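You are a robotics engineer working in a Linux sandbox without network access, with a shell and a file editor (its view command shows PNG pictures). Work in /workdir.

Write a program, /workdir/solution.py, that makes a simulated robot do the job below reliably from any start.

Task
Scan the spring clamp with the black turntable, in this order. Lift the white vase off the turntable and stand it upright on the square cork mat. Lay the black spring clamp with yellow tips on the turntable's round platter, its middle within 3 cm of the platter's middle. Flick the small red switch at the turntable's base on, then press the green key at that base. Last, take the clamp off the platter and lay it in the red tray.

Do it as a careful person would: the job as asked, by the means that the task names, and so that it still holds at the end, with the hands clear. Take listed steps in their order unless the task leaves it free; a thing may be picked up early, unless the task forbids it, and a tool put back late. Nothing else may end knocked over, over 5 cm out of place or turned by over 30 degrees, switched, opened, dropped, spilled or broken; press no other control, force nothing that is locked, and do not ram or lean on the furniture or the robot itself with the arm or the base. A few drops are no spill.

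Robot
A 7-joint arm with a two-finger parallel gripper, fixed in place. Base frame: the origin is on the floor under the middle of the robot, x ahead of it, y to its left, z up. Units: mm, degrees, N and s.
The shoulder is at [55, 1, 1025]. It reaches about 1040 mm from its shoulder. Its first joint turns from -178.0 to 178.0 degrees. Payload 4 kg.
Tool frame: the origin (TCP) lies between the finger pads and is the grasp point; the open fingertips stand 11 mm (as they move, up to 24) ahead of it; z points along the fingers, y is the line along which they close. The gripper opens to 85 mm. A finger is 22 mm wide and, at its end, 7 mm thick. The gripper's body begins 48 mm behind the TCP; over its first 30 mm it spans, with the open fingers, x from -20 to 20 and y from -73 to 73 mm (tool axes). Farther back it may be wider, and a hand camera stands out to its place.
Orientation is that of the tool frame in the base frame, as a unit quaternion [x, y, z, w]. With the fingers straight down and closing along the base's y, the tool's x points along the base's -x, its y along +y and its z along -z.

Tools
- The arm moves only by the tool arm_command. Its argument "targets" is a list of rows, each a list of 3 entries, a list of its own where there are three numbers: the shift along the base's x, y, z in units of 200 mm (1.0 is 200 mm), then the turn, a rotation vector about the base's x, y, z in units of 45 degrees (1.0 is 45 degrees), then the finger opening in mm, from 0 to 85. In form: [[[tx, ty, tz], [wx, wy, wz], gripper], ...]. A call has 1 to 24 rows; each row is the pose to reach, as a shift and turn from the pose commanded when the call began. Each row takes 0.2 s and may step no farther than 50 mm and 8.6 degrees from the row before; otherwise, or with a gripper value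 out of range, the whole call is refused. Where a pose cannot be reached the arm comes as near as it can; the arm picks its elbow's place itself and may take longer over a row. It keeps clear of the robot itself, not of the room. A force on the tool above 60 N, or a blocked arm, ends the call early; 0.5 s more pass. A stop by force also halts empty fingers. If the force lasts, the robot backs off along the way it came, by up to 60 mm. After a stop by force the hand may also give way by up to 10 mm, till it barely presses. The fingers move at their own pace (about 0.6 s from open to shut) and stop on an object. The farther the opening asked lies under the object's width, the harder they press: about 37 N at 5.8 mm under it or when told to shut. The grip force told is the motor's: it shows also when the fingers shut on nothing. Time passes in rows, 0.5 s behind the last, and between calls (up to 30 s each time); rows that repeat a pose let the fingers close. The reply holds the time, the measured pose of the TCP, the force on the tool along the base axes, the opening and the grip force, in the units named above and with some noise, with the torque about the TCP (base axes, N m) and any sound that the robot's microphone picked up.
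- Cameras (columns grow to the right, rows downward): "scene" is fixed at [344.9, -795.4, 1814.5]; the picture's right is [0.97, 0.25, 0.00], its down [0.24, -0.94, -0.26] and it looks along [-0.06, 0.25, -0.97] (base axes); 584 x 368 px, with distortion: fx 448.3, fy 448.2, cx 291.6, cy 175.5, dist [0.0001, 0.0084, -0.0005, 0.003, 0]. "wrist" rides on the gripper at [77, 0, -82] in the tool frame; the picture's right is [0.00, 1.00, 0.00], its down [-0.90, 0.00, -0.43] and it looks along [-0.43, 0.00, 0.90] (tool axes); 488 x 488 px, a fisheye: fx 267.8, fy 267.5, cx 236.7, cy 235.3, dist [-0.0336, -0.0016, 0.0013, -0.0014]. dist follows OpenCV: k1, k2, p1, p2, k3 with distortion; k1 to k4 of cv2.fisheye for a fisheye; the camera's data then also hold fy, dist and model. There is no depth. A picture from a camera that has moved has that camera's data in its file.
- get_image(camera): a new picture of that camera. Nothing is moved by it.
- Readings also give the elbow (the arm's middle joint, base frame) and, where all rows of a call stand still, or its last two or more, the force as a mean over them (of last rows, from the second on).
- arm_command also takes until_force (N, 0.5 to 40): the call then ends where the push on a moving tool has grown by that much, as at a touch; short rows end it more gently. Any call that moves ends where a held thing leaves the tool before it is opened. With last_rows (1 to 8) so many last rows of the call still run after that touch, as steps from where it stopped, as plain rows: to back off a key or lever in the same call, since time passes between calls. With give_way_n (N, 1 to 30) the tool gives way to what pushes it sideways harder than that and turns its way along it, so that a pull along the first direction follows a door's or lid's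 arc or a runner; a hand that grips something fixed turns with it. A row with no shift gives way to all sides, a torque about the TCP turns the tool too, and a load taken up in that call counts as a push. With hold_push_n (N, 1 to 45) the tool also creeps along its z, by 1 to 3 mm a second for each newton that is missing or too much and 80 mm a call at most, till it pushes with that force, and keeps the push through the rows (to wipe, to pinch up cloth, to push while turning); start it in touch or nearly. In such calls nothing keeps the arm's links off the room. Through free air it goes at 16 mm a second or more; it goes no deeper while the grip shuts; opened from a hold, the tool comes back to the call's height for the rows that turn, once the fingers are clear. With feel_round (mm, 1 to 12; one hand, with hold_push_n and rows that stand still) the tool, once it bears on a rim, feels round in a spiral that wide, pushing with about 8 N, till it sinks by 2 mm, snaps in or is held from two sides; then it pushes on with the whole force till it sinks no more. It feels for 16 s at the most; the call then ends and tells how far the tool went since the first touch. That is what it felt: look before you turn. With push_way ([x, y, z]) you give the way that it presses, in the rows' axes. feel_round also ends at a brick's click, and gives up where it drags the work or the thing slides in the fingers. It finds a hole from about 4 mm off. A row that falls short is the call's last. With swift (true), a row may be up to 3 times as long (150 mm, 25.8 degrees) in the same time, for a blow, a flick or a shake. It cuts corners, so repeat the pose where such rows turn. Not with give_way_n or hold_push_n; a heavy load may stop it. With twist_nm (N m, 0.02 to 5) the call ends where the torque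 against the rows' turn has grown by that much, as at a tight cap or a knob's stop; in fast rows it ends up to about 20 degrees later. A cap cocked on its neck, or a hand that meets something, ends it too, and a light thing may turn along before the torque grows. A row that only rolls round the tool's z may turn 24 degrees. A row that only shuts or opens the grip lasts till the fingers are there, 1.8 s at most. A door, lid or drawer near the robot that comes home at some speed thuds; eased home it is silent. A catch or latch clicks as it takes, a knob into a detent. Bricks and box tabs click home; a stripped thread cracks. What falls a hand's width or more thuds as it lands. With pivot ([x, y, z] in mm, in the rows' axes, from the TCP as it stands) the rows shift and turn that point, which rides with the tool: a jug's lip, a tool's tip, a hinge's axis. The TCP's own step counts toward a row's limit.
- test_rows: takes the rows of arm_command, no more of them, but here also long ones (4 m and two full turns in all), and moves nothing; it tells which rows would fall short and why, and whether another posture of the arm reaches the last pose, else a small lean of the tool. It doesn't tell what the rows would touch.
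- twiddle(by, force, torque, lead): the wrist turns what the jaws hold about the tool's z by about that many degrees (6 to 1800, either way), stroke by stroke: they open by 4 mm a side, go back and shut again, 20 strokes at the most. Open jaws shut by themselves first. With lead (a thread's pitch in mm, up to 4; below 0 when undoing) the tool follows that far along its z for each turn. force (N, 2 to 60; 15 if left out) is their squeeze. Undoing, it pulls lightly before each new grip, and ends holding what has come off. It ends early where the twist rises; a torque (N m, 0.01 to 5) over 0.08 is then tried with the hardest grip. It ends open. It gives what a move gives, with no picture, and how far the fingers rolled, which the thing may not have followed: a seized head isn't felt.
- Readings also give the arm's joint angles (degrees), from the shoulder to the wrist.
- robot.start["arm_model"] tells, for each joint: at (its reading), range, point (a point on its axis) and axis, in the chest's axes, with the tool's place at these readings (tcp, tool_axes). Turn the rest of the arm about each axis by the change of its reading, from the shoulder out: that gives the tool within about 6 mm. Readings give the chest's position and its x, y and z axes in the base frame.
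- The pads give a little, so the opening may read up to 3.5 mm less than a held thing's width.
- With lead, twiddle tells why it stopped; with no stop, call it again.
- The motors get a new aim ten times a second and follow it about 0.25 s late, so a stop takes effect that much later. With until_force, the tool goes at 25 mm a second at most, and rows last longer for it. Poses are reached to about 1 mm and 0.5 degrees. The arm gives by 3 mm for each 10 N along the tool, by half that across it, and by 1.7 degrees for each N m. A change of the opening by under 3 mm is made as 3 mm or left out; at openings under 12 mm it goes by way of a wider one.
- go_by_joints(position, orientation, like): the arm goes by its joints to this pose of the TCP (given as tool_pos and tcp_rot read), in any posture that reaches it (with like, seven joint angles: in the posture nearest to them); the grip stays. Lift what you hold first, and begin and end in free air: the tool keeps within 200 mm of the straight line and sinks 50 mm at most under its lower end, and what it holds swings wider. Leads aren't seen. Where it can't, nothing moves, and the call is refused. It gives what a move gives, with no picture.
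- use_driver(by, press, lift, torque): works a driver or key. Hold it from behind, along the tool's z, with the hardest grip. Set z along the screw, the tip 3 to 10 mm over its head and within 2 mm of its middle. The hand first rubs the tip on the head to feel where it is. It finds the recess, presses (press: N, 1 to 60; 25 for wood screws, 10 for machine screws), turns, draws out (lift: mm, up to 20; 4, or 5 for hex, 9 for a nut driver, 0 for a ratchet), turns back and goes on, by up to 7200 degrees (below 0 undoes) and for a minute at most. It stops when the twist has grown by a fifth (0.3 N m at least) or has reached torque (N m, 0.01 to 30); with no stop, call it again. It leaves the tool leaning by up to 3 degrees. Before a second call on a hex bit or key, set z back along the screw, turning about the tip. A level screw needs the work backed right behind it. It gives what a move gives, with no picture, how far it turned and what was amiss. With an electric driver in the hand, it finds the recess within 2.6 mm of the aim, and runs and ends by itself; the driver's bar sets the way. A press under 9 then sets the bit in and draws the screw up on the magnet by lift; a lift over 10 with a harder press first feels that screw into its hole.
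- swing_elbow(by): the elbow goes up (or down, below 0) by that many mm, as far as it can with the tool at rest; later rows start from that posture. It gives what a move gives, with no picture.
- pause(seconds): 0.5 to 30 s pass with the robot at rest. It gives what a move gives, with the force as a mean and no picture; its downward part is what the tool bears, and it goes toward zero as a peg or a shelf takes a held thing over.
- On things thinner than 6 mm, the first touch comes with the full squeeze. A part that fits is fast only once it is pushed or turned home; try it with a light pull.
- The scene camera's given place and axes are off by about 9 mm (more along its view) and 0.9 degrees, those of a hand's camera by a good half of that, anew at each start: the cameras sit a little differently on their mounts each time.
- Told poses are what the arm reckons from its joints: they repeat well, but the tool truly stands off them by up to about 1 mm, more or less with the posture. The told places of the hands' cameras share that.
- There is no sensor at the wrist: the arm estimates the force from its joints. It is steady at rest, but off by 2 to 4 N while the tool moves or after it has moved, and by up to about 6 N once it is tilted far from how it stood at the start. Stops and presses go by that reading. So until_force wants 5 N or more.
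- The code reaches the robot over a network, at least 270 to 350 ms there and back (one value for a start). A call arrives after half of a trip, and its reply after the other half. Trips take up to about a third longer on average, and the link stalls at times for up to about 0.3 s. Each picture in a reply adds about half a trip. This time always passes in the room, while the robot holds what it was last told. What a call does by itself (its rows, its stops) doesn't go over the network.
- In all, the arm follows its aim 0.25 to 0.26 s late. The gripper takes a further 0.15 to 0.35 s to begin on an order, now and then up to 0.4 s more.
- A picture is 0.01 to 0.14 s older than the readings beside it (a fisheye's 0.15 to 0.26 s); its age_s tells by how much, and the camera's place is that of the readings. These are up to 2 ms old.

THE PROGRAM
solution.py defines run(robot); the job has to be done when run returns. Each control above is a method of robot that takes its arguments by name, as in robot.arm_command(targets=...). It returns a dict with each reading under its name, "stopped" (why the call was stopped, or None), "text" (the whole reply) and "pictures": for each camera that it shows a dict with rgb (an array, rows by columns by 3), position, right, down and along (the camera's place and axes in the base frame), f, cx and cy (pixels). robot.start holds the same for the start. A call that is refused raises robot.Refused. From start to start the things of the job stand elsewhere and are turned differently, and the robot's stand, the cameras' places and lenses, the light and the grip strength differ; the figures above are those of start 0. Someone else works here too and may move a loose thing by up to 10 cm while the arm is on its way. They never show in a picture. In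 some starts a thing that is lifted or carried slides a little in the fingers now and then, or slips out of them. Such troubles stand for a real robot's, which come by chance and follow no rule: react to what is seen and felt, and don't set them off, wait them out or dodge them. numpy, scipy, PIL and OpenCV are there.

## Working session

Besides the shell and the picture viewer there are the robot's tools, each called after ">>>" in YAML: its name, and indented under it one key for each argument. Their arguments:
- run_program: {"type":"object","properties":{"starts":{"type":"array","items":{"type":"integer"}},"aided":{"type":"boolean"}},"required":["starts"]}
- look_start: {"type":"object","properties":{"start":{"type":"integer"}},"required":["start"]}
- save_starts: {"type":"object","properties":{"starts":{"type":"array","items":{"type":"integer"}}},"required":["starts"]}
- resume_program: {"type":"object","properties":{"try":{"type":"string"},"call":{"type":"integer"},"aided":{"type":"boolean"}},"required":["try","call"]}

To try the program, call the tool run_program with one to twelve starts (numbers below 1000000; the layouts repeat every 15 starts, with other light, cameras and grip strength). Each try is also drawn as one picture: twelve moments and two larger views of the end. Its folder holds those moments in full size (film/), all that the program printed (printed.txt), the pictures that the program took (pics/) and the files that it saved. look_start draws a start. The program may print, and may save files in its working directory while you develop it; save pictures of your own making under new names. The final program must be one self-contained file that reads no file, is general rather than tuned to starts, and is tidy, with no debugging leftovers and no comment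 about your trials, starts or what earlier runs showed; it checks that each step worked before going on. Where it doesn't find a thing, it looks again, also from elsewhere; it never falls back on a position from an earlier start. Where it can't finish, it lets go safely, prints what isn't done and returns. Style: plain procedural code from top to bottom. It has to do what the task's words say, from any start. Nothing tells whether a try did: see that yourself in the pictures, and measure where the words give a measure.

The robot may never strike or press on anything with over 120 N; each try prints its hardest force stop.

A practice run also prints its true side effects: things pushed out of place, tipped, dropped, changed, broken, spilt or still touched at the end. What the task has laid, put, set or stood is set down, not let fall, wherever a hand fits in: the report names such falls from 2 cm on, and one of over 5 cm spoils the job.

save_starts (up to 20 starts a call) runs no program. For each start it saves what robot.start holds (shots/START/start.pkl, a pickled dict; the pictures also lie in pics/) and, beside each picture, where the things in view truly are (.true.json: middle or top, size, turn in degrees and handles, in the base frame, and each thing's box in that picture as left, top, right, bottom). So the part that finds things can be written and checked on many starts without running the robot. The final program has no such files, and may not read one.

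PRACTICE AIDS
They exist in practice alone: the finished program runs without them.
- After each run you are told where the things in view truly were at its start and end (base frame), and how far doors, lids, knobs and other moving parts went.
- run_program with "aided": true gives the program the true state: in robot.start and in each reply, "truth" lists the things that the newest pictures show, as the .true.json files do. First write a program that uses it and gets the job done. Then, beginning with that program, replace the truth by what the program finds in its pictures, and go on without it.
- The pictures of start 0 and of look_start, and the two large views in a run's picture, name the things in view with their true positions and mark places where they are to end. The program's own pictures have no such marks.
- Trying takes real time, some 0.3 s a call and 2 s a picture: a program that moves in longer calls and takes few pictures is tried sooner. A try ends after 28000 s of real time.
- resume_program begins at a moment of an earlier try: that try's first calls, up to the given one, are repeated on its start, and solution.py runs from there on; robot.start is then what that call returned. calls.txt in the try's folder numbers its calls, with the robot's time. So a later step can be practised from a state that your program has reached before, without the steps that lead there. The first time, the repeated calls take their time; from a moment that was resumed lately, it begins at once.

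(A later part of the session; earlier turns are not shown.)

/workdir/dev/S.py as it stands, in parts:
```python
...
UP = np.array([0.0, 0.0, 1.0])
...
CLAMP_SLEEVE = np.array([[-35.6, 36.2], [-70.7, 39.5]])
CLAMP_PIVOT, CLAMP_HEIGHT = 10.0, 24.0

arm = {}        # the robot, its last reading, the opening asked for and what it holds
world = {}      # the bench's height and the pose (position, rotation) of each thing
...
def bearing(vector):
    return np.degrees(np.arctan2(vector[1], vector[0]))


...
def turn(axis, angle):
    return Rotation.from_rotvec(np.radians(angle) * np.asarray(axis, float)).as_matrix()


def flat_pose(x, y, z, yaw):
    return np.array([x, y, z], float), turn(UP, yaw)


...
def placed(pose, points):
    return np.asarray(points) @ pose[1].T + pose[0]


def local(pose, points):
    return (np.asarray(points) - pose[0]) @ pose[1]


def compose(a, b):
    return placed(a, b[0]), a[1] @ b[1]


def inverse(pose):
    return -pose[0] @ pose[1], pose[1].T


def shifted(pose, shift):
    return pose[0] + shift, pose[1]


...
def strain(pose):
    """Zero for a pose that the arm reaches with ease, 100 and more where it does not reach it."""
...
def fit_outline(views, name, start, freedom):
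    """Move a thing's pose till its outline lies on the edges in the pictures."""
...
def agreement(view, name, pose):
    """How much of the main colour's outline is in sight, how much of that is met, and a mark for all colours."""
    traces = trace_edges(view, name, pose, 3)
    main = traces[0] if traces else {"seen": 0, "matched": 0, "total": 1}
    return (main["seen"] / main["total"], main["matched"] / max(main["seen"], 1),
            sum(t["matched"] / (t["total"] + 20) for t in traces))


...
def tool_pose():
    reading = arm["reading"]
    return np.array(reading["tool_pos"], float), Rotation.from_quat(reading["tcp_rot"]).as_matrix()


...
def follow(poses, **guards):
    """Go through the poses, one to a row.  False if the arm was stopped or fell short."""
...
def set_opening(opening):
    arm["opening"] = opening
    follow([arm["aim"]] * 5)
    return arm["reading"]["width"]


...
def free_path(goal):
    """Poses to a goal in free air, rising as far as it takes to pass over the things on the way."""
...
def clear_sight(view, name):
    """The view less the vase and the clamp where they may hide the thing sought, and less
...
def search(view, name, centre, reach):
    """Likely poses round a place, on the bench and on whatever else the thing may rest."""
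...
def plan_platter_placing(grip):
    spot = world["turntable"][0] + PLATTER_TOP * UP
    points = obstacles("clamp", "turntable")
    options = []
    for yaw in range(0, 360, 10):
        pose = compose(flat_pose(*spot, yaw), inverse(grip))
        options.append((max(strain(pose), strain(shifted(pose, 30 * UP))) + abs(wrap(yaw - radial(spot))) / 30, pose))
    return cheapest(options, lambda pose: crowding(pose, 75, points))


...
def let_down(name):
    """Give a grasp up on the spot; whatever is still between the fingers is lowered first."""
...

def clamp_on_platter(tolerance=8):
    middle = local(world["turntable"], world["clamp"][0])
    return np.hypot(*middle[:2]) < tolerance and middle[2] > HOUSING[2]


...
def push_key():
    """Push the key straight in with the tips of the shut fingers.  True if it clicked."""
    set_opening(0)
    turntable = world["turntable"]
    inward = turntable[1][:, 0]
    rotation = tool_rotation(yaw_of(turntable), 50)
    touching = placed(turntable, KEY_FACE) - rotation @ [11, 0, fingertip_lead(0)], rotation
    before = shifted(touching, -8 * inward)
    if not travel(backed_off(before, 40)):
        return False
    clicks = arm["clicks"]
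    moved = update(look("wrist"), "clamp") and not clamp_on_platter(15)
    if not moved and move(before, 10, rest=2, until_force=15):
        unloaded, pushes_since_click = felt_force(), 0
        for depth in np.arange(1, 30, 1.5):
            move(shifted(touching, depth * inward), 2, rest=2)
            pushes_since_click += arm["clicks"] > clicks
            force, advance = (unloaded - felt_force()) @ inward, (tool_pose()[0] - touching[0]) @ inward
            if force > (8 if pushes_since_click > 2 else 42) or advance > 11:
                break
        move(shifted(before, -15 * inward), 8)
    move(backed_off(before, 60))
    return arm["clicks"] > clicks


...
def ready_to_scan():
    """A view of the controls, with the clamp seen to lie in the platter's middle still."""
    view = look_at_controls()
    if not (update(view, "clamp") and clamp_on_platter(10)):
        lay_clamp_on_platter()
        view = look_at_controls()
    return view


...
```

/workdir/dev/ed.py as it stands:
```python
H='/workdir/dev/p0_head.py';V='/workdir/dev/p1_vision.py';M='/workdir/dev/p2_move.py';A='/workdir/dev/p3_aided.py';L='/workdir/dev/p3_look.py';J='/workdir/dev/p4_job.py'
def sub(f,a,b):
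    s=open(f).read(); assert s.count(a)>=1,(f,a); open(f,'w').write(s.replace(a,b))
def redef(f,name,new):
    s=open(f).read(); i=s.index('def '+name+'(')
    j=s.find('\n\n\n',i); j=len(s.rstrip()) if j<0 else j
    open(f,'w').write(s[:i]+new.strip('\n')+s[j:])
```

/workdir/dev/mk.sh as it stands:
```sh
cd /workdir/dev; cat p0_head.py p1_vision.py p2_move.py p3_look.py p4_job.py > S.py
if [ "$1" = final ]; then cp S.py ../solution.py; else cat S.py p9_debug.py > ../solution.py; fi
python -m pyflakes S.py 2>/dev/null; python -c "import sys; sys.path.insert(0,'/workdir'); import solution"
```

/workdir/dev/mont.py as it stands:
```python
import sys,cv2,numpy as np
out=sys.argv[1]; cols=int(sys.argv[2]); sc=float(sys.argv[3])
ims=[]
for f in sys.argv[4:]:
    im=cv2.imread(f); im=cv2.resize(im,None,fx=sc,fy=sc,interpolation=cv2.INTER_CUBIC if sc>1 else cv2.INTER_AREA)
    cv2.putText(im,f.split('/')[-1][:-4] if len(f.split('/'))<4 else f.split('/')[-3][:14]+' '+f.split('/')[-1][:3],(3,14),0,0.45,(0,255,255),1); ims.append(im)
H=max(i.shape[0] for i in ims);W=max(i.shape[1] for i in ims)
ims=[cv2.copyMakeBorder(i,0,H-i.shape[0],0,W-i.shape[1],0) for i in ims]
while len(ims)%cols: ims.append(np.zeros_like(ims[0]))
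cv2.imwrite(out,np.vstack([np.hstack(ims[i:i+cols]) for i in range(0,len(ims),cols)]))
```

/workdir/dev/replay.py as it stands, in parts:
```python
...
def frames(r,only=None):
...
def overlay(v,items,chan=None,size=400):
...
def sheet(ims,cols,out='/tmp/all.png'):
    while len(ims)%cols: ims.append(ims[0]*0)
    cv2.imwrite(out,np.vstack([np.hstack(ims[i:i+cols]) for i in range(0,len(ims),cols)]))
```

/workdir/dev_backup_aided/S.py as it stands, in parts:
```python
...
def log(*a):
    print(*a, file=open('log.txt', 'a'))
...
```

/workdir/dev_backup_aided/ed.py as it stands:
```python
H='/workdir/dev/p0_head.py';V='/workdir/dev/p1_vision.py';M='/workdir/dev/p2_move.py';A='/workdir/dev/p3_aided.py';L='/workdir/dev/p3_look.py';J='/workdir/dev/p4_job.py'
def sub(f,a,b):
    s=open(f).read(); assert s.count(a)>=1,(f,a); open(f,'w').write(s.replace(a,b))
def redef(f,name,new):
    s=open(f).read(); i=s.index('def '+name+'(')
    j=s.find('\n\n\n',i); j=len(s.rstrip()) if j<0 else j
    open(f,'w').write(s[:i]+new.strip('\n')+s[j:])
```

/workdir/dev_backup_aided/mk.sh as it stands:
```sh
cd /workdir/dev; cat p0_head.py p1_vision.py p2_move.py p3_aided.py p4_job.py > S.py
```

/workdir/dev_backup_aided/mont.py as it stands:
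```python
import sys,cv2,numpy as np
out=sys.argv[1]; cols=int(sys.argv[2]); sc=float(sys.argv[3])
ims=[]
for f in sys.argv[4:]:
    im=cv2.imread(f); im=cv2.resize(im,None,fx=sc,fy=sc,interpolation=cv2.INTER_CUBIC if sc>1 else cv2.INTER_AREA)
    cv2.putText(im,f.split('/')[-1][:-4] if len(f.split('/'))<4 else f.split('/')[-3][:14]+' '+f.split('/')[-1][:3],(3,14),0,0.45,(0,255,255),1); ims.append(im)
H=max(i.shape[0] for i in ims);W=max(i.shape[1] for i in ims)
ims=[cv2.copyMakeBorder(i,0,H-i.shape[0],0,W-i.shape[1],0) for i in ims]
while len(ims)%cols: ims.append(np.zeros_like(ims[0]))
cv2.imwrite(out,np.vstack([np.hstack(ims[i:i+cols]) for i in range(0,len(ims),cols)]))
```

```bash
cd /workdir && python - <<'E'
import sys; sys.path.insert(0,'dev')
from ed import *
sub(H,'''CLAMP_PIVOT, CLAMP_HEIGHT = 10.0, 24.0
''','''CLAMP_PIVOT, CLAMP_HEIGHT = 10.0, 24.0
CLAMP_MIDDLE = np.array([0.0, 6.0, 0.0])    # the point that goes over the platter's middle
''')
sub(J,'''        pose = compose(flat_pose(*spot, yaw), inverse(grip))
        options.append((max(strain(pose), strain(shifted(pose, 30 * UP)))''','''        pose = compose(flat_pose(*(spot - turn(UP, yaw) @ CLAMP_MIDDLE), yaw), inverse(grip))
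        options.append((max(strain(pose), strain(shifted(pose, 30 * UP)))''')
sub(J,'''def clamp_on_platter(tolerance=8):
    middle = local(world["turntable"], world["clamp"][0])
''','''def clamp_on_platter(tolerance=9):
    middle = local(world["turntable"], placed(world["clamp"], CLAMP_MIDDLE))
''')
sub(J,'clamp_on_platter(10)','clamp_on_platter(11)')
sub(J,'clamp_on_platter(15)','clamp_on_platter(14)')
E
cat > dev/p8_drops.py <<'E'


# ================================================================ recovery test: let each load go once in mid-carry
_dropped = set(); _travel2 = travel; _set_down2 = set_down
def set_down(name, support, plan_placing):
    if support in _DROPS and support not in _dropped:
        _dropped.add(support)
        rng = np.random.default_rng(int(world['turntable'][0][0] * 1000) + len(_dropped))
        cost, goal = plan_placing(arm['held'][1])
        path = free_path(shifted(goal, {"mat": 24, "turntable": 24, "tray": 55}[support] * UP))
        a, b = path[0][0][:2], path[-1][0][:2]; f = rng.uniform(0.25, 0.85)
        k = next(i for i, p in enumerate(path) if np.linalg.norm(p[0][:2] - a) >= f * np.linalg.norm(b - a))
        follow(path[:k + 1]); set_opening(85)
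        log('DROPTEST', name, support, round(f, 2), tool_pose()[0].round())
        return let_down(name)
    return _set_down2(name, support, plan_placing)
E
sh dev/mk.sh && cat dev/p8_drops.py >> solution.py && echo "_DROPS = ('mat', 'turntable', 'tray')" >> solution.py && python -c "import solution" && cp dev/S.py dev/S_022.py
```

```text
(no output)
```

>>> run_program:
  starts: [21,22,25,26,28,30]
  aided: true

```text
start 21: the program ran to its end; ended at 214 s after 95 calls; force stops 0; side effects: scan model tipped; scan model on the floor; picture: runs/023_start21/film.png
truly, at the start (base frame, mm): plaster vase model middle [805.0, -141.0, 837.0], turned 150.0 degrees; cork box liner middle [533.0, -516.0, 725.0], turned 39.0 degrees; spring clamp middle [595.0, -179.0, 732.0], turned -45.0 degrees; scanner platter top [771.0, -106.0, 787.0], turned -135.0 degrees; scanner turntable power switch middle [739.0, 50.0, 742.0], turned to -0.0 degrees (shut 0.0, open 50.0); scanner turntable scan key middle [622.0, -77.0, 748.0], slid to -0.0 (shut 0.0, open 4.0); reject tray middle [705.0, -416.0, 737.0], turned 21.0 degrees; scanner turntable platter middle [771.0, -106.0, 782.0], turned to 0.0 degrees (shut 0.0, open 360.0); scanner turntable middle [771.0, -106.0, 747.0], turned -135.0 degrees
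truly, at the end (base frame, mm): plaster vase model middle [289.0, -52.0, 29.0], turned 70.0 degrees; cork box liner middle [533.0, -516.0, 725.0], turned 39.0 degrees; spring clamp middle [595.0, -179.0, 732.0], turned -45.0 degrees; scanner platter top [771.0, -106.0, 787.0], turned -134.0 degrees; scanner turntable power switch middle [739.0, 50.0, 742.0], turned to -0.0 degrees (shut 0.0, open 50.0); scanner turntable scan key middle [622.0, -77.0, 748.0], slid to -0.0 (shut 0.0, open 4.0); reject tray middle [730.0, -405.0, 737.0], turned 18.0 degrees
truly, parts that move: scanner turntable power switch turns from 0 (shut) to 50 (open) degrees: -0 at the start, -0 to -0 on the way, -0 at the end; scanner turntable scan key slides from 0 (shut) to 4 (open) mm: -0 at the start, -0 to -0 on the way, -0 at the end; scanner turntable platter turns from 0 (shut) to 360 (open) degrees: 0 at the start, 0 to 0.9 on the way, 0.9 at the end; laser welder emergency stop slides from 0 (shut) to 8 (open) mm: 0 at the start, 0 to 0 on the way, 0 at the end
Stopped: the vase cannot be made out.  Not done: standing the vase on the mat; laying the clamp on the platter; flicking the switch on; pressing the key; laying the clamp in the tray; checking that the vase still stands on the mat.

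start 22: the program ran to its end; ended at 334 s after 161 calls; force stops 0; side effects: none; picture: runs/023_start22/film.png
truly, at the start (base frame, mm): plaster vase model middle [574.0, 476.0, 837.0], turned -128.0 degrees; cork box liner middle [445.0, 84.0, 725.0], turned 110.0 degrees; spring clamp middle [463.0, 220.0, 732.0], turned 0.0 degrees; scanner platter top [520.0, 470.0, 787.0], turned -90.0 degrees; scanner turntable power switch middle [387.0, 558.0, 742.0], turned to -0.0 degrees (shut 0.0, open 50.0); scanner turntable scan key middle [394.0, 385.0, 748.0], slid to -0.0 (shut 0.0, open 4.0); reject tray middle [706.0, 210.0, 737.0], turned 24.0 degrees; scanner turntable platter middle [520.0, 470.0, 782.0], turned to 0.0 degrees (shut 0.0, open 360.0); scanner turntable middle [520.0, 470.0, 747.0], turned -90.0 degrees
truly, at the end (base frame, mm): plaster vase model middle [442.0, 71.0, 780.0], turned -14.0 degrees; cork box liner middle [445.0, 84.0, 725.0], turned 110.0 degrees; spring clamp middle [650.0, 356.0, 759.0], turned 57.0 degrees; scanner platter top [520.0, 470.0, 787.0], turned -87.0 degrees; scanner turntable power switch middle [387.0, 558.0, 753.0], turned to 50.0 degrees (shut 0.0, open 50.0); reject tray middle [706.0, 210.0, 737.0], turned 24.0 degrees; scanner turntable platter middle [520.0, 470.0, 782.0], turned to 3.2 degrees (shut 0.0, open 360.0); scanner turntable middle [520.0, 470.0, 747.0], turned -90.0 degrees; scanner turntable cord middle [725.0, 473.0, 730.0]; scanner turntable plug middle [830.0, 470.0, 732.0], turned -90.0 degrees
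truly, parts that move: scanner turntable power switch turns from 0 (shut) to 50 (open) degrees: -0 at the start, -0 to 50 on the way, 50 at the end; scanner turntable scan key slides from 0 (shut) to 4 (open) mm: -0 at the start, -0 to 4 on the way, -0 at the end; scanner turntable platter turns from 0 (shut) to 360 (open) degrees: 0 at the start, 0 to 3.3 on the way, 3.2 at the end; laser welder emergency stop slides from 0 (shut) to 8 (open) mm: 0 at the start, 0 to 0 on the way, 0 at the end
Stopped: the hand finds no way to grasp the clamp.  Not done: laying the clamp in the tray; checking that the vase still stands on the mat.

start 25: the program ran to its end; ended at 400 s after 191 calls; force stops 0; side effects: none; picture: runs/023_start25/film.png
truly, at the start (base frame, mm): plaster vase model middle [744.0, -132.0, 837.0], turned 51.0 degrees; cork box liner middle [368.0, -388.0, 725.0], turned -19.0 degrees; spring clamp middle [485.0, -244.0, 732.0], turned -45.0 degrees; scanner platter top [700.0, -106.0, 787.0], turned -135.0 degrees; scanner turntable power switch middle [668.0, 50.0, 742.0], turned to -0.0 degrees (shut 0.0, open 50.0); scanner turntable scan key middle [551.0, -77.0, 748.0], slid to -0.0 (shut 0.0, open 4.0); reject tray middle [541.0, -503.0, 737.0], turned -136.0 degrees; scanner turntable platter middle [700.0, -106.0, 782.0], turned to 0.0 degrees (shut 0.0, open 360.0); scanner turntable middle [700.0, -106.0, 747.0], turned -135.0 degrees
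truly, at the end (base frame, mm): plaster vase model middle [360.0, -391.0, 780.0], turned -178.0 degrees; cork box liner middle [359.0, -397.0, 725.0], turned -21.0 degrees; spring clamp middle [560.0, -524.0, 736.0], turned -130.0 degrees; scanner platter top [701.0, -106.0, 787.0], turned -136.0 degrees; scanner turntable power switch middle [670.0, 50.0, 753.0], turned to 50.0 degrees (shut 0.0, open 50.0); scanner turntable scan key middle [551.0, -77.0, 748.0], slid to -0.0 (shut 0.0, open 4.0); reject tray middle [541.0, -503.0, 737.0], turned -136.0 degrees
truly, parts that move: scanner turntable power switch turns from 0 (shut) to 50 (open) degrees: -0 at the start, -0 to 50 on the way, 50 at the end; scanner turntable scan key slides from 0 (shut) to 4 (open) mm: -0 at the start, -0 to 4 on the way, -0 at the end; scanner turntable platter turns from 0 (shut) to 360 (open) degrees: 0 at the start, -0.8 to 0 on the way, -0.5 at the end; laser welder emergency stop slides from 0 (shut) to 8 (open) mm: 0 at the start, 0 to 0 on the way, 0 at the end
Done: the vase stands on the mat, the clamp was scanned and lies in the tray.

start 26: the program ran to its end; ended at 365 s after 175 calls; force stops 0; side effects: none; picture: runs/023_start26/film.png
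truly, at the start (base frame, mm): plaster vase model middle [890.0, -70.0, 837.0], turned -37.0 degrees; cork box liner middle [544.0, -459.0, 725.0], turned 140.0 degrees; spring clamp middle [591.0, -246.0, 732.0], turned -45.0 degrees; scanner platter top [841.0, -106.0, 787.0], turned -135.0 degrees; scanner turntable power switch middle [810.0, 50.0, 742.0], turned to -0.0 degrees (shut 0.0, open 50.0); scanner turntable scan key middle [692.0, -77.0, 748.0], slid to -0.0 (shut 0.0, open 4.0); reject tray middle [771.0, -437.0, 737.0], turned -142.0 degrees
truly, at the end (base frame, mm): plaster vase model middle [545.0, -458.0, 780.0], turned -177.0 degrees; cork box liner middle [544.0, -459.0, 725.0], turned 141.0 degrees; spring clamp middle [792.0, -469.0, 736.0], turned 16.0 degrees; scanner platter top [841.0, -106.0, 787.0], turned -135.0 degrees; scanner turntable power switch middle [810.0, 50.0, 753.0], turned to 50.0 degrees (shut 0.0, open 50.0); scanner turntable scan key middle [692.0, -77.0, 748.0], slid to -0.0 (shut 0.0, open 4.0); reject tray middle [770.0, -438.0, 737.0], turned -143.0 degrees
truly, parts that move: scanner turntable power switch turns from 0 (shut) to 50 (open) degrees: -0 at the start, -0 to 50 on the way, 50 at the end; scanner turntable scan key slides from 0 (shut) to 4 (open) mm: -0 at the start, -0 to 4 on the way, -0 at the end; scanner turntable platter turns from 0 (shut) to 360 (open) degrees: 0 at the start, -0.3 to 0.3 on the way, -0.3 at the end; laser welder emergency stop slides from 0 (shut) to 8 (open) mm: 0 at the start, 0 to 0 on the way, 0 at the end
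Done: the vase stands on the mat, the clamp was scanned and lies in the tray.

start 28: the program ran to its end; ended at 166 s after 80 calls; force stops 0; side effects: none; picture: runs/023_start28/film.png
truly, at the start (base frame, mm): plaster vase model middle [549.0, -597.0, 837.0], turned 17.0 degrees; cork box liner middle [94.0, -512.0, 725.0], turned 42.0 degrees; spring clamp middle [310.0, -475.0, 732.0], turned -90.0 degrees; scanner platter top [520.0, -570.0, 787.0], turned -180.0 degrees; scanner turntable power switch middle [608.0, -437.0, 742.0], turned to -0.0 degrees (shut 0.0, open 50.0); scanner turntable scan key middle [435.0, -444.0, 748.0], slid to -0.0 (shut 0.0, open 4.0); reject tray middle [280.0, -740.0, 737.0], turned 119.0 degrees; scanner turntable platter middle [520.0, -570.0, 782.0], turned to 0.0 degrees (shut 0.0, open 360.0)
truly, at the end (base frame, mm): plaster vase model middle [57.0, -498.0, 780.0], turned 18.0 degrees; cork box liner middle [46.0, -504.0, 725.0], turned 56.0 degrees; spring clamp middle [398.0, -573.0, 732.0], turned -81.0 degrees; scanner platter top [520.0, -570.0, 787.0], turned 97.0 degrees; scanner turntable scan key middle [435.0, -444.0, 748.0], slid to -0.0 (shut 0.0, open 4.0); reject tray middle [280.0, -740.0, 737.0], turned 119.0 degrees; scanner turntable platter middle [520.0, -570.0, 782.0], turned to -82.6 degrees (shut 0.0, open 360.0); scanner turntable middle [520.0, -570.0, 747.0], turned 180.0 degrees; scanner turntable cord middle [523.0, -775.0, 730.0]
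truly, parts that move: scanner turntable power switch turns from 0 (shut) to 50 (open) degrees: -0 at the start, -0 to -0 on the way, -0 at the end; scanner turntable scan key slides from 0 (shut) to 4 (open) mm: -0 at the start, -0 to -0 on the way, -0 at the end; scanner turntable platter turns from 0 (shut) to 360 (open) degrees: 0 at the start, -82.6 to 1.3 on the way, -82.6 at the end; laser welder emergency stop slides from 0 (shut) to 8 (open) mm: 0 at the start, 0 to 0 on the way, 0 at the end
Stopped: the hand finds no way to grasp the clamp.  Not done: laying the clamp on the platter; flicking the switch on; pressing the key; laying the clamp in the tray; checking that the vase still stands on the mat.

start 30: the program ran to its end; ended at 194 s after 90 calls; force stops 0; side effects: scan model broken; scan model was dropped, not set down; picture: runs/023_start30/film.png
truly, at the start (base frame, mm): plaster vase model middle [526.0, -714.0, 837.0], turned 50.0 degrees; cork box liner middle [196.0, -596.0, 725.0], turned 82.0 degrees; spring clamp middle [325.0, -656.0, 732.0], turned -90.0 degrees; scanner platter top [520.0, -670.0, 787.0], turned 180.0 degrees; scanner turntable power switch middle [608.0, -538.0, 742.0], turned to -0.0 degrees (shut 0.0, open 50.0); scanner turntable scan key middle [435.0, -544.0, 748.0], slid to -0.0 (shut 0.0, open 4.0); reject tray middle [109.0, -852.0, 737.0], turned 28.0 degrees; scanner turntable platter middle [520.0, -670.0, 782.0], turned to 0.0 degrees (shut 0.0, open 360.0)
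truly, at the end (base frame, mm): plaster vase model middle [-25442.0, 14021.0, -60011.0], turned -171.0 degrees; cork box liner middle [197.0, -596.0, 725.0], turned 83.0 degrees; spring clamp middle [330.0, -657.0, 732.0], turned -91.0 degrees; scanner platter top [520.0, -670.0, 787.0], turned 180.0 degrees; scanner turntable power switch middle [608.0, -538.0, 742.0], turned to -0.0 degrees (shut 0.0, open 50.0); scanner turntable scan key middle [435.0, -544.0, 748.0], slid to -0.0 (shut 0.0, open 4.0); reject tray middle [109.0, -852.0, 737.0], turned 28.0 degrees
truly, parts that move: scanner turntable power switch turns from 0 (shut) to 50 (open) degrees: -0 at the start, -0 to -0 on the way, -0 at the end; scanner turntable scan key slides from 0 (shut) to 4 (open) mm: -0 at the start, -0 to -0 on the way, -0 at the end; scanner turntable platter turns from 0 (shut) to 360 (open) degrees: 0 at the start, -0.2 to 0 on the way, -0.1 at the end; laser welder emergency stop slides from 0 (shut) to 8 (open) mm: 0 at the start, 0 to 0 on the way, 0 at the end
Stopped: the vase cannot be made out.  Not done: standing the vase on the mat; laying the clamp on the platter; flicking the switch on; pressing the key; laying the clamp in the tray; checking that the vase still stands on the mat.
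```

```bash
cd /workdir && for s in 21 22 25 26 28 30; do echo == $s; grep -h "DROPTEST\|heard.*thud\|locate vase\|locate clamp\|FAILED\|plan_grasp" runs/023_start$s/log.txt | cut -c1-130 | sed 's/  */ /g' | tail -n +4; done
```

```text
== 21
 59.3 DROPTEST vase mat 0.82 [ 584. -469. 856.]
 59.3 heard thud
== 22
 60.1 heard thud
 62.4 DROPTEST vase mat 0.4 [557. 289. 883.]
 71.9 locate vase [547.9 270.9 720.1] yaw -2 tilt 0 ERR [-0.1 -0.1 0.1] 0.0 tt 0
 71.9 plan_grasp vase [539. 271. 789.] open 85.0 tilt 45 twist -30 room 27
 106.8 locate vase [442.4 71.1 730.1] yaw 59 tilt 0 ERR [0.4 0.1 0.1] 0.0 tt 0
 109.8 locate clamp [462.8 198.2 720.1] yaw -0 tilt 0 ERR [-0.2 0. 0.1] 0.3 tt 2
 109.8 plan_grasp clamp [467. 198. 745.] open 70 tilt 25 twist -26 room 9
 133.9 DROPTEST clamp turntable 0.84 [527. 447. 836.]
 143.2 locate clamp [520.5 447.6 787.1] yaw 46 tilt 0 ERR [-1.2 0.8 0.1] 0.0 tt 2
 143.2 plan_grasp clamp [524. 451. 812.] open 78 tilt 25 twist 2 room 167
 172.4 locate clamp [524.1 468.3 787.1] yaw 50 tilt 0 ERR [-0.6 0.3 0.1] 0.2 tt 2
 234.9 locate clamp [523.9 468. 787.1] yaw 50 tilt 0 ERR [-0.8 -0. 0.1] 0.2 tt 2
 234.9 plan_grasp clamp [529. 475. 810.] open 78 tilt 5 twist 5 room 190
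 260.9 pick clamp FAILED w 68.0 f 0.0
 262.8 locate clamp [520.7 466.3 787.1] yaw 50 tilt 0 ERR [-1.3 0.1 0.1] 0.7 tt 2
 262.8 plan_grasp clamp [526. 473. 810.] open 78 tilt 5 twist 5 room 190
 287.1 DROPTEST clamp tray 0.41 [635. 356. 833.]
 316.6 locate clamp [656.3 349. 736.3] yaw 56 tilt 39 ERR [-12. 4.9 -10.7] 0.6 tt 38
== 25
 77.2 pick vase FAILED w 85.3 f 0.0
 79.5 locate vase [709.3 -97.9 827.5] yaw -50 tilt 102 ERR [ 0.6 -0.7 0.9] 0.0 tt 101
 79.5 plan_grasp vase [672. -54. 823.] open 85.0 tilt 47 twist -44 room 195
 95.5 pick vase FAILED w 85.3 f 0.0
 98.2 locate vase [708.7 -97.5 827.5] yaw -49 tilt 102 ERR [-0.3 -0.5 0.9] 0.0 tt 101
 98.2 plan_grasp vase [671. -54. 823.] open 85.0 tilt 47 twist -44 room 194
 122.0 DROPTEST vase mat 0.73 [ 474. -333. 852.]
 132.9 locate vase [ 403.9 -363.3 760.5] yaw -78 tilt 102 ERR [-1.4 0.5 0.9] 0.0 tt 101
 132.9 plan_grasp vase [ 395. -307. 760.] open 73 tilt 49 twist -32 room 5
 171.7 locate vase [ 359.6 -390.7 729.9] yaw 56 tilt 0 ERR [-0.4 0.3 -0.1] 0.0 tt 0
 174.5 locate clamp [ 470.8 -254.4 719.9] yaw -46 tilt 0 ERR [-0.5 -0.3 -0.1] 0.2 tt 2
 174.5 plan_grasp clamp [ 476. -260. 744.] open 78 tilt 10 twist -14 room 65
 196.1 DROPTEST clamp turntable 0.28 [ 556. -228. 831.]
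 205.4 locate clamp [ 507.4 -308.2 719.9] yaw -16 tilt 0 ERR [10.1 41.9 -0.1] 1.0 tt 178
 205.4 plan_grasp clamp [ 513. -310. 744.] open 78 tilt 15 twist 18 room 46
 217.1 pick clamp FAILED w 77.9 f 0.1
 218.8 locate clamp [ 564.6 -294.4 719.9] yaw 68 tilt 0 ERR [-40.7 15.4 -0.1] 0.7 tt 178
 218.8 plan_grasp clamp [ 566. -290. 745.] open 78 tilt 25 twist 98 room 50
 253.3 locate clamp [ 698.2 -112.8 786.9] yaw -11 tilt 0 ERR [ 7. 43.7 -0.1] 0.5 tt 178
 313.5 locate clamp [ 698.4 -112.6 786.9] yaw -11 tilt 0 ERR [ 7.5 43.8 -0.1] 0.3 tt 178
 313.5 plan_grasp clamp [ 707. -114. 810.] open 78 tilt 5 twist -1 room 256
 339.0 DROPTEST clamp tray 0.5 [ 643. -345. 827.]
 353.2 locate clamp [ 718.8 -329.9 719.9] yaw -94 tilt 0 ERR [-0.4 0.6 -0.1] 0.3 tt 2
 353.2 plan_grasp clamp [ 719. -334. 745.] open 78 tilt 20 twist -67 room 29
 394.4 locate clamp [ 543.5 -510.7 722.9] yaw -130 tilt 0 ERR [ 0.2 -0.7 -1.1] 0.1 tt 2
 397.2 locate vase [ 360. -390.9 729.9] yaw 63 tilt 0 ERR [-0. 0.1 -0.1] 0.0 tt 0
== 26
 58.6 heard thud
 60.8 DROPTEST vase mat 0.49 [ 737. -306. 876.]
 114.2 locate vase [ 704.2 -307.8 751. ] yaw -152 tilt 84 ERR [0.5 0.5 0.1] 0.0 tt 81
 114.2 plan_grasp vase [ 648. -305. 765.] open 85.0 tilt 29 twist 26 room 23
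 153.3 locate vase [ 544.9 -457.3 729.5] yaw 50 tilt 0 ERR [-0.1 0.7 -0.5] 0.0 tt 0
 156.3 locate clamp [ 554.4 -260.5 719.5] yaw -49 tilt 0 ERR [-0.1 0.8 -0.5] 0.3 tt 2
 156.3 plan_grasp clamp [ 557. -264. 745.] open 78 tilt 25 twist -21 room 83
 178.7 DROPTEST clamp turntable 0.44 [ 695. -215. 832.]
 187.5 locate clamp [ 671.9 -223.6 719.5] yaw -11 tilt 0 ERR [-0.9 0.8 -0.5] 0.5 tt 2
 187.5 plan_grasp clamp [ 676. -224. 745.] open 78 tilt 25 twist 9 room 32
 219.4 locate clamp [ 840.1 -110.7 786.5] yaw -9 tilt 0 ERR [-0.8 0.8 -0.5] 0.5 tt 2
 276.6 locate clamp [ 840.3 -110.7 786.5] yaw -9 tilt 0 ERR [-0.7 0.9 -0.5] 0.5 tt 2
 276.6 plan_grasp clamp [ 844. -111. 811.] open 78 tilt 35 twist -0 room 164
 301.6 DROPTEST clamp tray 0.44 [ 833. -278. 831.]
 314.6 locate clamp [ 859.9 -329.4 734.3] yaw 22 tilt 33 ERR [-15.3 30.8 -10.7] 0.3 tt 147
 314.6 plan_grasp clamp [ 861. -315. 758.] open 78 tilt 47 twist 58 room 8
 358.6 locate clamp [ 787.2 -447.7 722.5] yaw 16 tilt 0 ERR [-10.8 42.3 -1.5] 0.1 tt 178
 362.1 locate vase [ 545.2 -457.2 729.5] yaw 51 tilt 0 ERR [ 0.2 0.8 -0.5] 0.0 tt 0
== 28
 58.0 DROPTEST vase mat 0.52 [ 275. -589. 870.]
 81.5 locate vase [ 116. -549. 769.9] yaw -112 tilt 102 ERR [-0.9 3.4 10.3] 0.0 tt 101
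 81.5 plan_grasp vase [ 137. -495. 765.] open 85.0 tilt 47 twist -31 room 21
 121.8 locate vase [ 56.6 -497.5 729.3] yaw 14 tilt 0 ERR [-0.4 0.5 -0.7] 0.0 tt 0
 125.4 locate clamp [ 287.7 -473. 719.3] yaw -89 tilt 0 ERR [-0.5 0.4 -0.7] 0.4 tt 2
 125.4 plan_grasp clamp [ 288. -479. 744.] open 78 tilt 15 twist -25 room 52
 147.8 DROPTEST clamp turntable 0.57 [ 427. -551. 832.]
 160.8 locate clamp [ 376.1 -575.8 719.3] yaw -81 tilt 0 ERR [-0.4 0.6 -0.7] 0.5 tt 2
== 30
 40.1 pick vase FAILED w 85.1 f 0.0
 41.8 locate vase [ 511.7 -645.4 786.5] yaw 39 tilt 0 ERR [ 2.7 1.6 -0.5] 0.0 tt 0
 41.8 plan_grasp vase [ 505. -639. 855.] open 85.0 tilt 45 twist 15 room 150
 63.3 DROPTEST vase mat 0.69 [ 272. -613. 874.]
```

```bash
cd /workdir && grep -H "pick vase ok\|lower_until_touch vase" runs/022_*/log.txt runs/019_*/log.txt runs/010_*/log.txt | sed 's/runs.//; s/.log.txt//; s/  */ /g' | cut -c1-70 | paste - - | cut -c1-140; grep -h "pick clamp ok" runs/022_*/log.txt | awk '{printf "%s ", $6}'; echo; ls runs/023_start22/pics | tail -4; ls runs/023_start28/pics | tail -3; python dev/mont.py /tmp/a.png 2 1.0 $(ls runs/023_start22/pics/*wrist.png | tail -1) $(ls runs/023_start28/pics/*wrist.png | tail -1)
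```

```text
022_start20: 66.0 pick vase ok w 59.2 f 20.1	022_start20: 76.6 lower_until_touch vase height 0.0 lean 0 force [ 0.5
022_start21: 53.5 pick vase ok w 58.8 f 42.7	022_start21: 64.0 lower_until_touch vase height 0.2 lean 0 force [0. 0
022_start22: 58.4 pick vase ok w 58.5 f 33.1	022_start22: 72.5 lower_until_touch vase height 11.7 lean 0 force [-0.
022_start23: 55.5 pick vase ok w 58.4 f 20.8	022_start23: 65.7 lower_until_touch vase height 0.1 lean 0 force [ 0.4
022_start24: 69.8 pick vase ok w 59.0 f 34.8	022_start24: 81.9 lower_until_touch vase height 1.1 lean 0 force [ 2.5
022_start25: 71.0 pick vase ok w 58.4 f 40.1	022_start25: 82.7 lower_until_touch vase height 0.2 lean 0 force [-0.7
022_start26: 57.9 pick vase ok w 59.1 f 34.6	022_start26: 68.5 lower_until_touch vase height 10.0 lean 0 force [-0.
022_start27: 59.5 pick vase ok w 58.0 f 28.8	022_start27: 69.8 lower_until_touch vase height -0.2 lean 0 force [-1.
022_start28: 52.0 pick vase ok w 59.2 f 37.9	022_start28: 62.8 lower_until_touch vase height 6.2 lean 0 force [ 1.3
022_start29: 51.5 pick vase ok w 57.6 f 30.8	022_start29: 62.9 lower_until_touch vase height 2.5 lean 0 force [-2.1
022_start30: 50.8 pick vase ok w 58.9 f 39.1	022_start30: 60.7 lower_until_touch vase height -0.1 lean 0 force [ 0.
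022_start31: 68.5 pick vase ok w 58.4 f 35.1	022_start31: 78.2 lower_until_touch vase height -0.5 lean 0 force [-0.
019_start11: 71.0 pick vase ok w 59.2 f 26.8	019_start11: 83.3 lower_until_touch vase height 0.4 lean 0 force [ 0.2
019_start3: 49.1 pick vase ok w 59.1 f 41.6	019_start3: 59.3 lower_until_touch vase height 0.7 lean 0 force [-2.2 
019_start8: 72.4 pick vase ok w 58.8 f 38.9	010_start0: 51.6 pick vase ok w 58.5 f 36.6
010_start0: 61.2 lower_until_touch vase height 1.1 lean 0 force [-0.4 	010_start1: 54.8 pick vase ok w 59.2 f 36.6
010_start1: 76.5 lower_until_touch vase height 0.4 lean 0 force [-1.5 	010_start10: 51.3 pick vase ok w 58.8 f 44.0
010_start10: 81.6 lower_until_touch vase height -1.1 lean 0 force [-0.	010_start11: 57.0 pick vase ok w 57.2 f 26.3
010_start11: 71.3 lower_until_touch vase height -0.8 lean 0 force [ 1.	010_start12: 53.3 pick vase ok w 58.9 f 25.0
010_start12: 63.5 lower_until_touch vase height 0.0 lean 0 force [ 2.4	010_start13: 52.0 pick vase ok w 59.1 f 31.4
010_start13: 83.8 lower_until_touch vase height -7.9 lean 6 force [-1.	010_start14: 49.8 pick vase ok w 58.8 f 34.3
010_start14: 59.9 lower_until_touch vase height 0.1 lean 0 force [-0.7	010_start3: 51.2 pick vase ok w 59.7 f 41.6
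010_start3: 61.5 lower_until_touch vase height 2.0 lean 0 force [ 1.7 	010_start5: 53.1 pick vase ok w 58.8 f 36.9
010_start5: 65.2 lower_until_touch vase height 0.1 lean 0 force [-0.2 	010_start6: 52.3 pick vase ok w 59.3 f 35.8
010_start6: 76.5 lower_until_touch vase height -8.6 lean 3 force [-0.1	010_start7: 56.9 pick vase ok w 58.7 f 40.8
010_start7: 70.0 lower_until_touch vase height -0.3 lean 0 force [ 1.8	
59.2 59.2 58.4 59.2 59.7 59.7 59.7 59.7 59.0 59.0 59.2 59.2 59.1 59.1 56.8 59.2 58.4 59.2 59.5 59.2 59.5 59.2 59.6 59.6 
187_wrist.json
187_wrist.png
189_wrist.json
189_wrist.png
098_wrist.png
100_wrist.json
100_wrist.png
```

View /tmp/a.png

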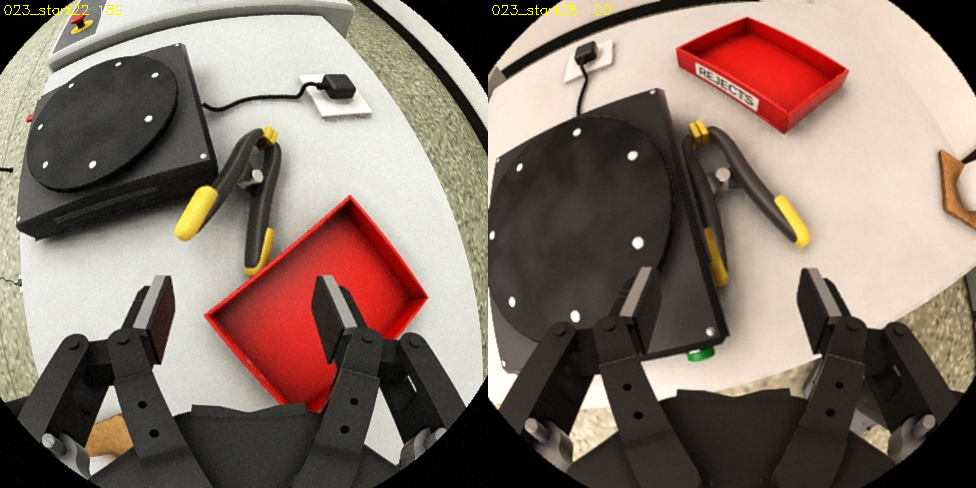

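```bash
cd /workdir && awk '$1>55 && $1<100' runs/023_start25/log.txt | cut -c1-175 | sed 's/  */ /g'; echo; awk '$1>60 && $1<115' runs/023_start26/log.txt | grep -v "pic \|travel ok" | cut -c1-150 | sed 's/  */ /g'
```

```text
 58.2 travel ok [688. -85. 919.] [ 32 41 40 101 27 15 -73] elbow z 1341
 58.2 pic 10 wrist
 58.2 update vase ok q[1. 1.] [ 742.7 -130.9 786.9] yaw 1 tilt 0 ERR [-1.3 1.1 -0.1] 0.0 tt 0
 61.7 pic 11 wrist
 61.7 update vase ok q[1. 1.] [ 742.8 -131. 786.9] yaw 1 tilt 0 ERR [-1.2 1. -0.1] 0.0 tt 0
 65.2 pic 12 wrist
 65.2 update vase ok q[1. 0.98] [ 743.2 -131.3 786.9] yaw 37 tilt 0 ERR [-0.8 0.7 -0.1] 0.0 tt 0
 68.2 stop: stopped in row 5: the held thing left the tool; the commanded pose is now the measured one [-0.4, 0.3, -0.1] [736.2, -124.9, 880.5] 34.9
 77.2 let_down LETDOWN vase
 77.2 pick vase FAILED w 85.3 f 0.0
 79.5 travel ok [ 670. -116. 967.] [-25 32 -22 87 21 39 -16] elbow z 1384
 79.5 pic 13 wrist
 79.5 update vase ok q[0.85 0.8 ] [709.3 -97.9 827.5] yaw -50 tilt 102 ERR [ 0.6 -0.7 0.9] 0.0 tt 101
 79.5 locate vase [709.3 -97.9 827.5] yaw -50 tilt 102 ERR [ 0.6 -0.7 0.9] 0.0 tt 101
 79.5 plan_grasp vase [672. -54. 823.] open 85.0 tilt 47 twist -44 room 195
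 85.0 travel ok [628. -4. 884.] [ 53 49 50 106 24 21 -91] elbow z 1298
 85.0 pic 14 wrist
 85.0 update vase ok q[1. 0.93] [708.4 -96.7 827.5] yaw -49 tilt 102 ERR [-0.8 0.1 0.9] 0.0 tt 101
 88.5 pic 15 wrist
 88.5 update vase ok q[1. 0.96] [708.2 -96.6 827.5] yaw -49 tilt 102 ERR [-1. 0.2 0.9] 0.0 tt 101
 92.1 pic 16 wrist
 92.1 update vase ok q[1. 0.61] [663.6 -45.2 827.5] yaw 131 tilt 102 ERR [ 18.5 -22.2 0.9] 0.0 tt 101
 95.5 pick vase FAILED w 85.3 f 0.0
 98.2 travel ok [621. -73. 947.] [-23 27 -22 100 21 31 -18] elbow z 1402
 98.2 pic 17 wrist
 98.2 update vase ok q[1. 0.92] [708.7 -97.5 827.5] yaw -49 tilt 102 ERR [-0.3 -0.5 0.9] 0.0 tt 101
 98.2 locate vase [708.7 -97.5 827.5] yaw -49 tilt 102 ERR [-0.3 -0.5 0.9] 0.0 tt 101
 98.2 plan_grasp vase [671. -54. 823.] open 85.0 tilt 47 twist -44 room 194

 60.8 DROPTEST vase mat 0.49 [ 737. -306. 876.]
 68.6 let_down LETDOWN vase
 70.5 update vase NOTFOUND q[1. 0.16] [ 741.4 -306.7 719.5] yaw 21 tilt 0 ERR [87.4 -0.7 13.5] 0.0 tt 81
 74.0 update vase NOTFOUND q[1. 0.08] [ 741.4 -306.7 719.5] yaw 21 tilt 0 ERR [87.4 -0.7 13.5] 0.0 tt 81
 74.0 spot vase ok [ 776.6 -160.7 827.1] yaw -167 tilt 102 ERR [170.3 156.2 60.6] 0.0 tt 81
 80.7 update vase NOTFOUND q[1. 0.02] [ 776.7 -160.7 827.1] yaw -167 tilt 102 ERR [170.3 156.2 60.6] 0.0 tt 81
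 84.4 update vase NOTFOUND q[1. 0.] [ 776.7 -160.7 827.1] yaw -167 tilt 102 ERR [170.3 156.2 60.6] 0.0 tt 81
 84.4 spot vase NOTFOUND [ 776.7 -160.7 827.1] yaw -167 tilt 102 ERR [170.3 156.2 60.6] 0.0 tt 81
 90.5 spot vase NOTFOUND [ 776.7 -160.7 827.1] yaw -167 tilt 102 ERR [170.3 156.2 60.6] 0.0 tt 81
 90.5 spot vase NOTFOUND [ 776.7 -160.7 827.1] yaw -167 tilt 102 ERR [170.3 156.2 60.6] 0.0 tt 81
 96.3 spot vase NOTFOUND [ 776.7 -160.7 827.1] yaw -167 tilt 102 ERR [170.3 156.2 60.6] 0.0 tt 81
 96.3 spot vase NOTFOUND [ 776.7 -160.7 827.1] yaw -167 tilt 102 ERR [170.3 156.2 60.6] 0.0 tt 81
 103.6 spot vase NOTFOUND [ 776.7 -160.7 827.1] yaw -167 tilt 102 ERR [170.3 156.2 60.6] 0.0 tt 81
 103.6 spot vase ok [ 658.9 -305.7 719.5] yaw 22 tilt 0 ERR [ 4.9 0.3 13.5] 0.0 tt 81
 110.7 update vase ok q[0.9 0.61] [ 669.7 -306.3 719.5] yaw 16 tilt 0 ERR [15.7 -0.3 13.5] 0.0 tt 81
 114.2 update vase ok q[0.87 0.64] [ 635.1 -301.2 760.1] yaw 171 tilt 102 ERR [29.4 -2.5 -6.4] 0.0 tt 81
 114.2 locate vase [ 704.2 -307.8 751. ] yaw -152 tilt 84 ERR [0.5 0.5 0.1] 0.0 tt 81
 114.2 plan_grasp vase [ 648. -305. 765.] open 85.0 tilt 29 twist 26 room 23
```

```bash
cd /workdir && grep "pic " runs/023_start26/log.txt | awk '$1>69 && $1<75'; cat > /tmp/t1.py <<'E'
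import sys; sys.path.insert(0,'/workdir/dev')
from replay import *
views=[];ims=[]
for i,d,v in frames('runs/023_start26',[13,14]):
    views.append(S.clear_sight(v,'vase')); W=dict(S.world); T=[t for t in d['truth'] if 'vase' in t['name']][0]
print(T)
starts=[W['vase']]+S.search(views[-1],'vase',W['vase'][0],140)
for s in starts:
    p=S.fit_outline(views,'vase',s,S.ANY_POSE)
    print(S.placed(s,[0,0,50]).round(),round(S.bearing(s[1][:,2])),round(np.degrees(np.arccos(s[1][2,2]))),'->',S.placed(p,[0,0,50]).round(),round(S.bearing(p[1][:,2])),round(np.degrees(np.arccos(p[1][2,2]))),[np.round(S.agreement(v,'vase',p),2) for v in views])
sheet([overlay(v,[('vase',starts[0])],size=450) for v in views],2)
E
python /tmp/t1.py
```

```text
  70.5   pic 13 wrist
  74.0   pic 14 wrist
  74.0   pic 15 scene
{'name': 'plaster vase model', 'centre': [654.0, -306.0, 756.0], 'size': [68.0, 68.0, 100.0], 'yaw': -80.0, 'tilt': 81, 'foot_top_z': [701.0, 811.0]}
[ 741. -307.  770.] 0 0 -> [ 747. -317.  746.] 72 9 [array([1.  , 0.26, 0.2 ]), array([1.  , 0.22, 0.18])]
[ 657. -195.  770.] 0 0 -> [ 679. -223.  828.] -170 23 [array([0.67, 0.15, 0.09]), array([0.6 , 0.08, 0.04])]
[ 673. -307.  770.] 0 0 -> [ 675. -302.  787.] -11 6 [array([0.86, 0.59, 0.42]), array([0.88, 0.47, 0.35])]
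[ 821. -295.  770.] 0 0 -> [ 816. -295.  780.] 125 7 [array([1.  , 0.14, 0.12]), array([1.  , 0.21, 0.17])]
[ 685. -187.  770.] 0 0 -> [ 693. -192.  792.] -36 10 [array([0.71, 0.12, 0.07]), array([1.  , 0.16, 0.14])]
[ 613. -339.  770.] 0 0 -> [ 639. -309.  798.] -118 19 [array([0.51, 0.12, 0.05]), array([0.85, 0.12, 0.09])]
[ 655. -187.  750.] 180 102 -> [ 652. -176.  759.] 179 95 [array([0.62, 0.  , 0.  ]), array([0.53, 0.07, 0.03])]
[ 669. -185.  750.] 40 102 -> [ 674. -200.  778.] 57 96 [array([0.59, 0.  , 0.  ]), array([0.83, 0.18, 0.13])]
[ 648. -207.  750.] 130 102 -> [ 622. -229.  719.] 166 98 [array([0.59, 0.16, 0.08]), array([0.5 , 0.2 , 0.08])]
[ 834. -316.  750.] -70 102 -> [ 829. -318.  755.] -64 103 [array([1.  , 0.14, 0.11]), array([1.  , 0.28, 0.23])]
[ 664. -200.  750.] -110 102 -> [ 664. -199.  776.] -111 99 [array([0.63, 0.  , 0.  ]), array([0.64, 0.2 , 0.11])]
```

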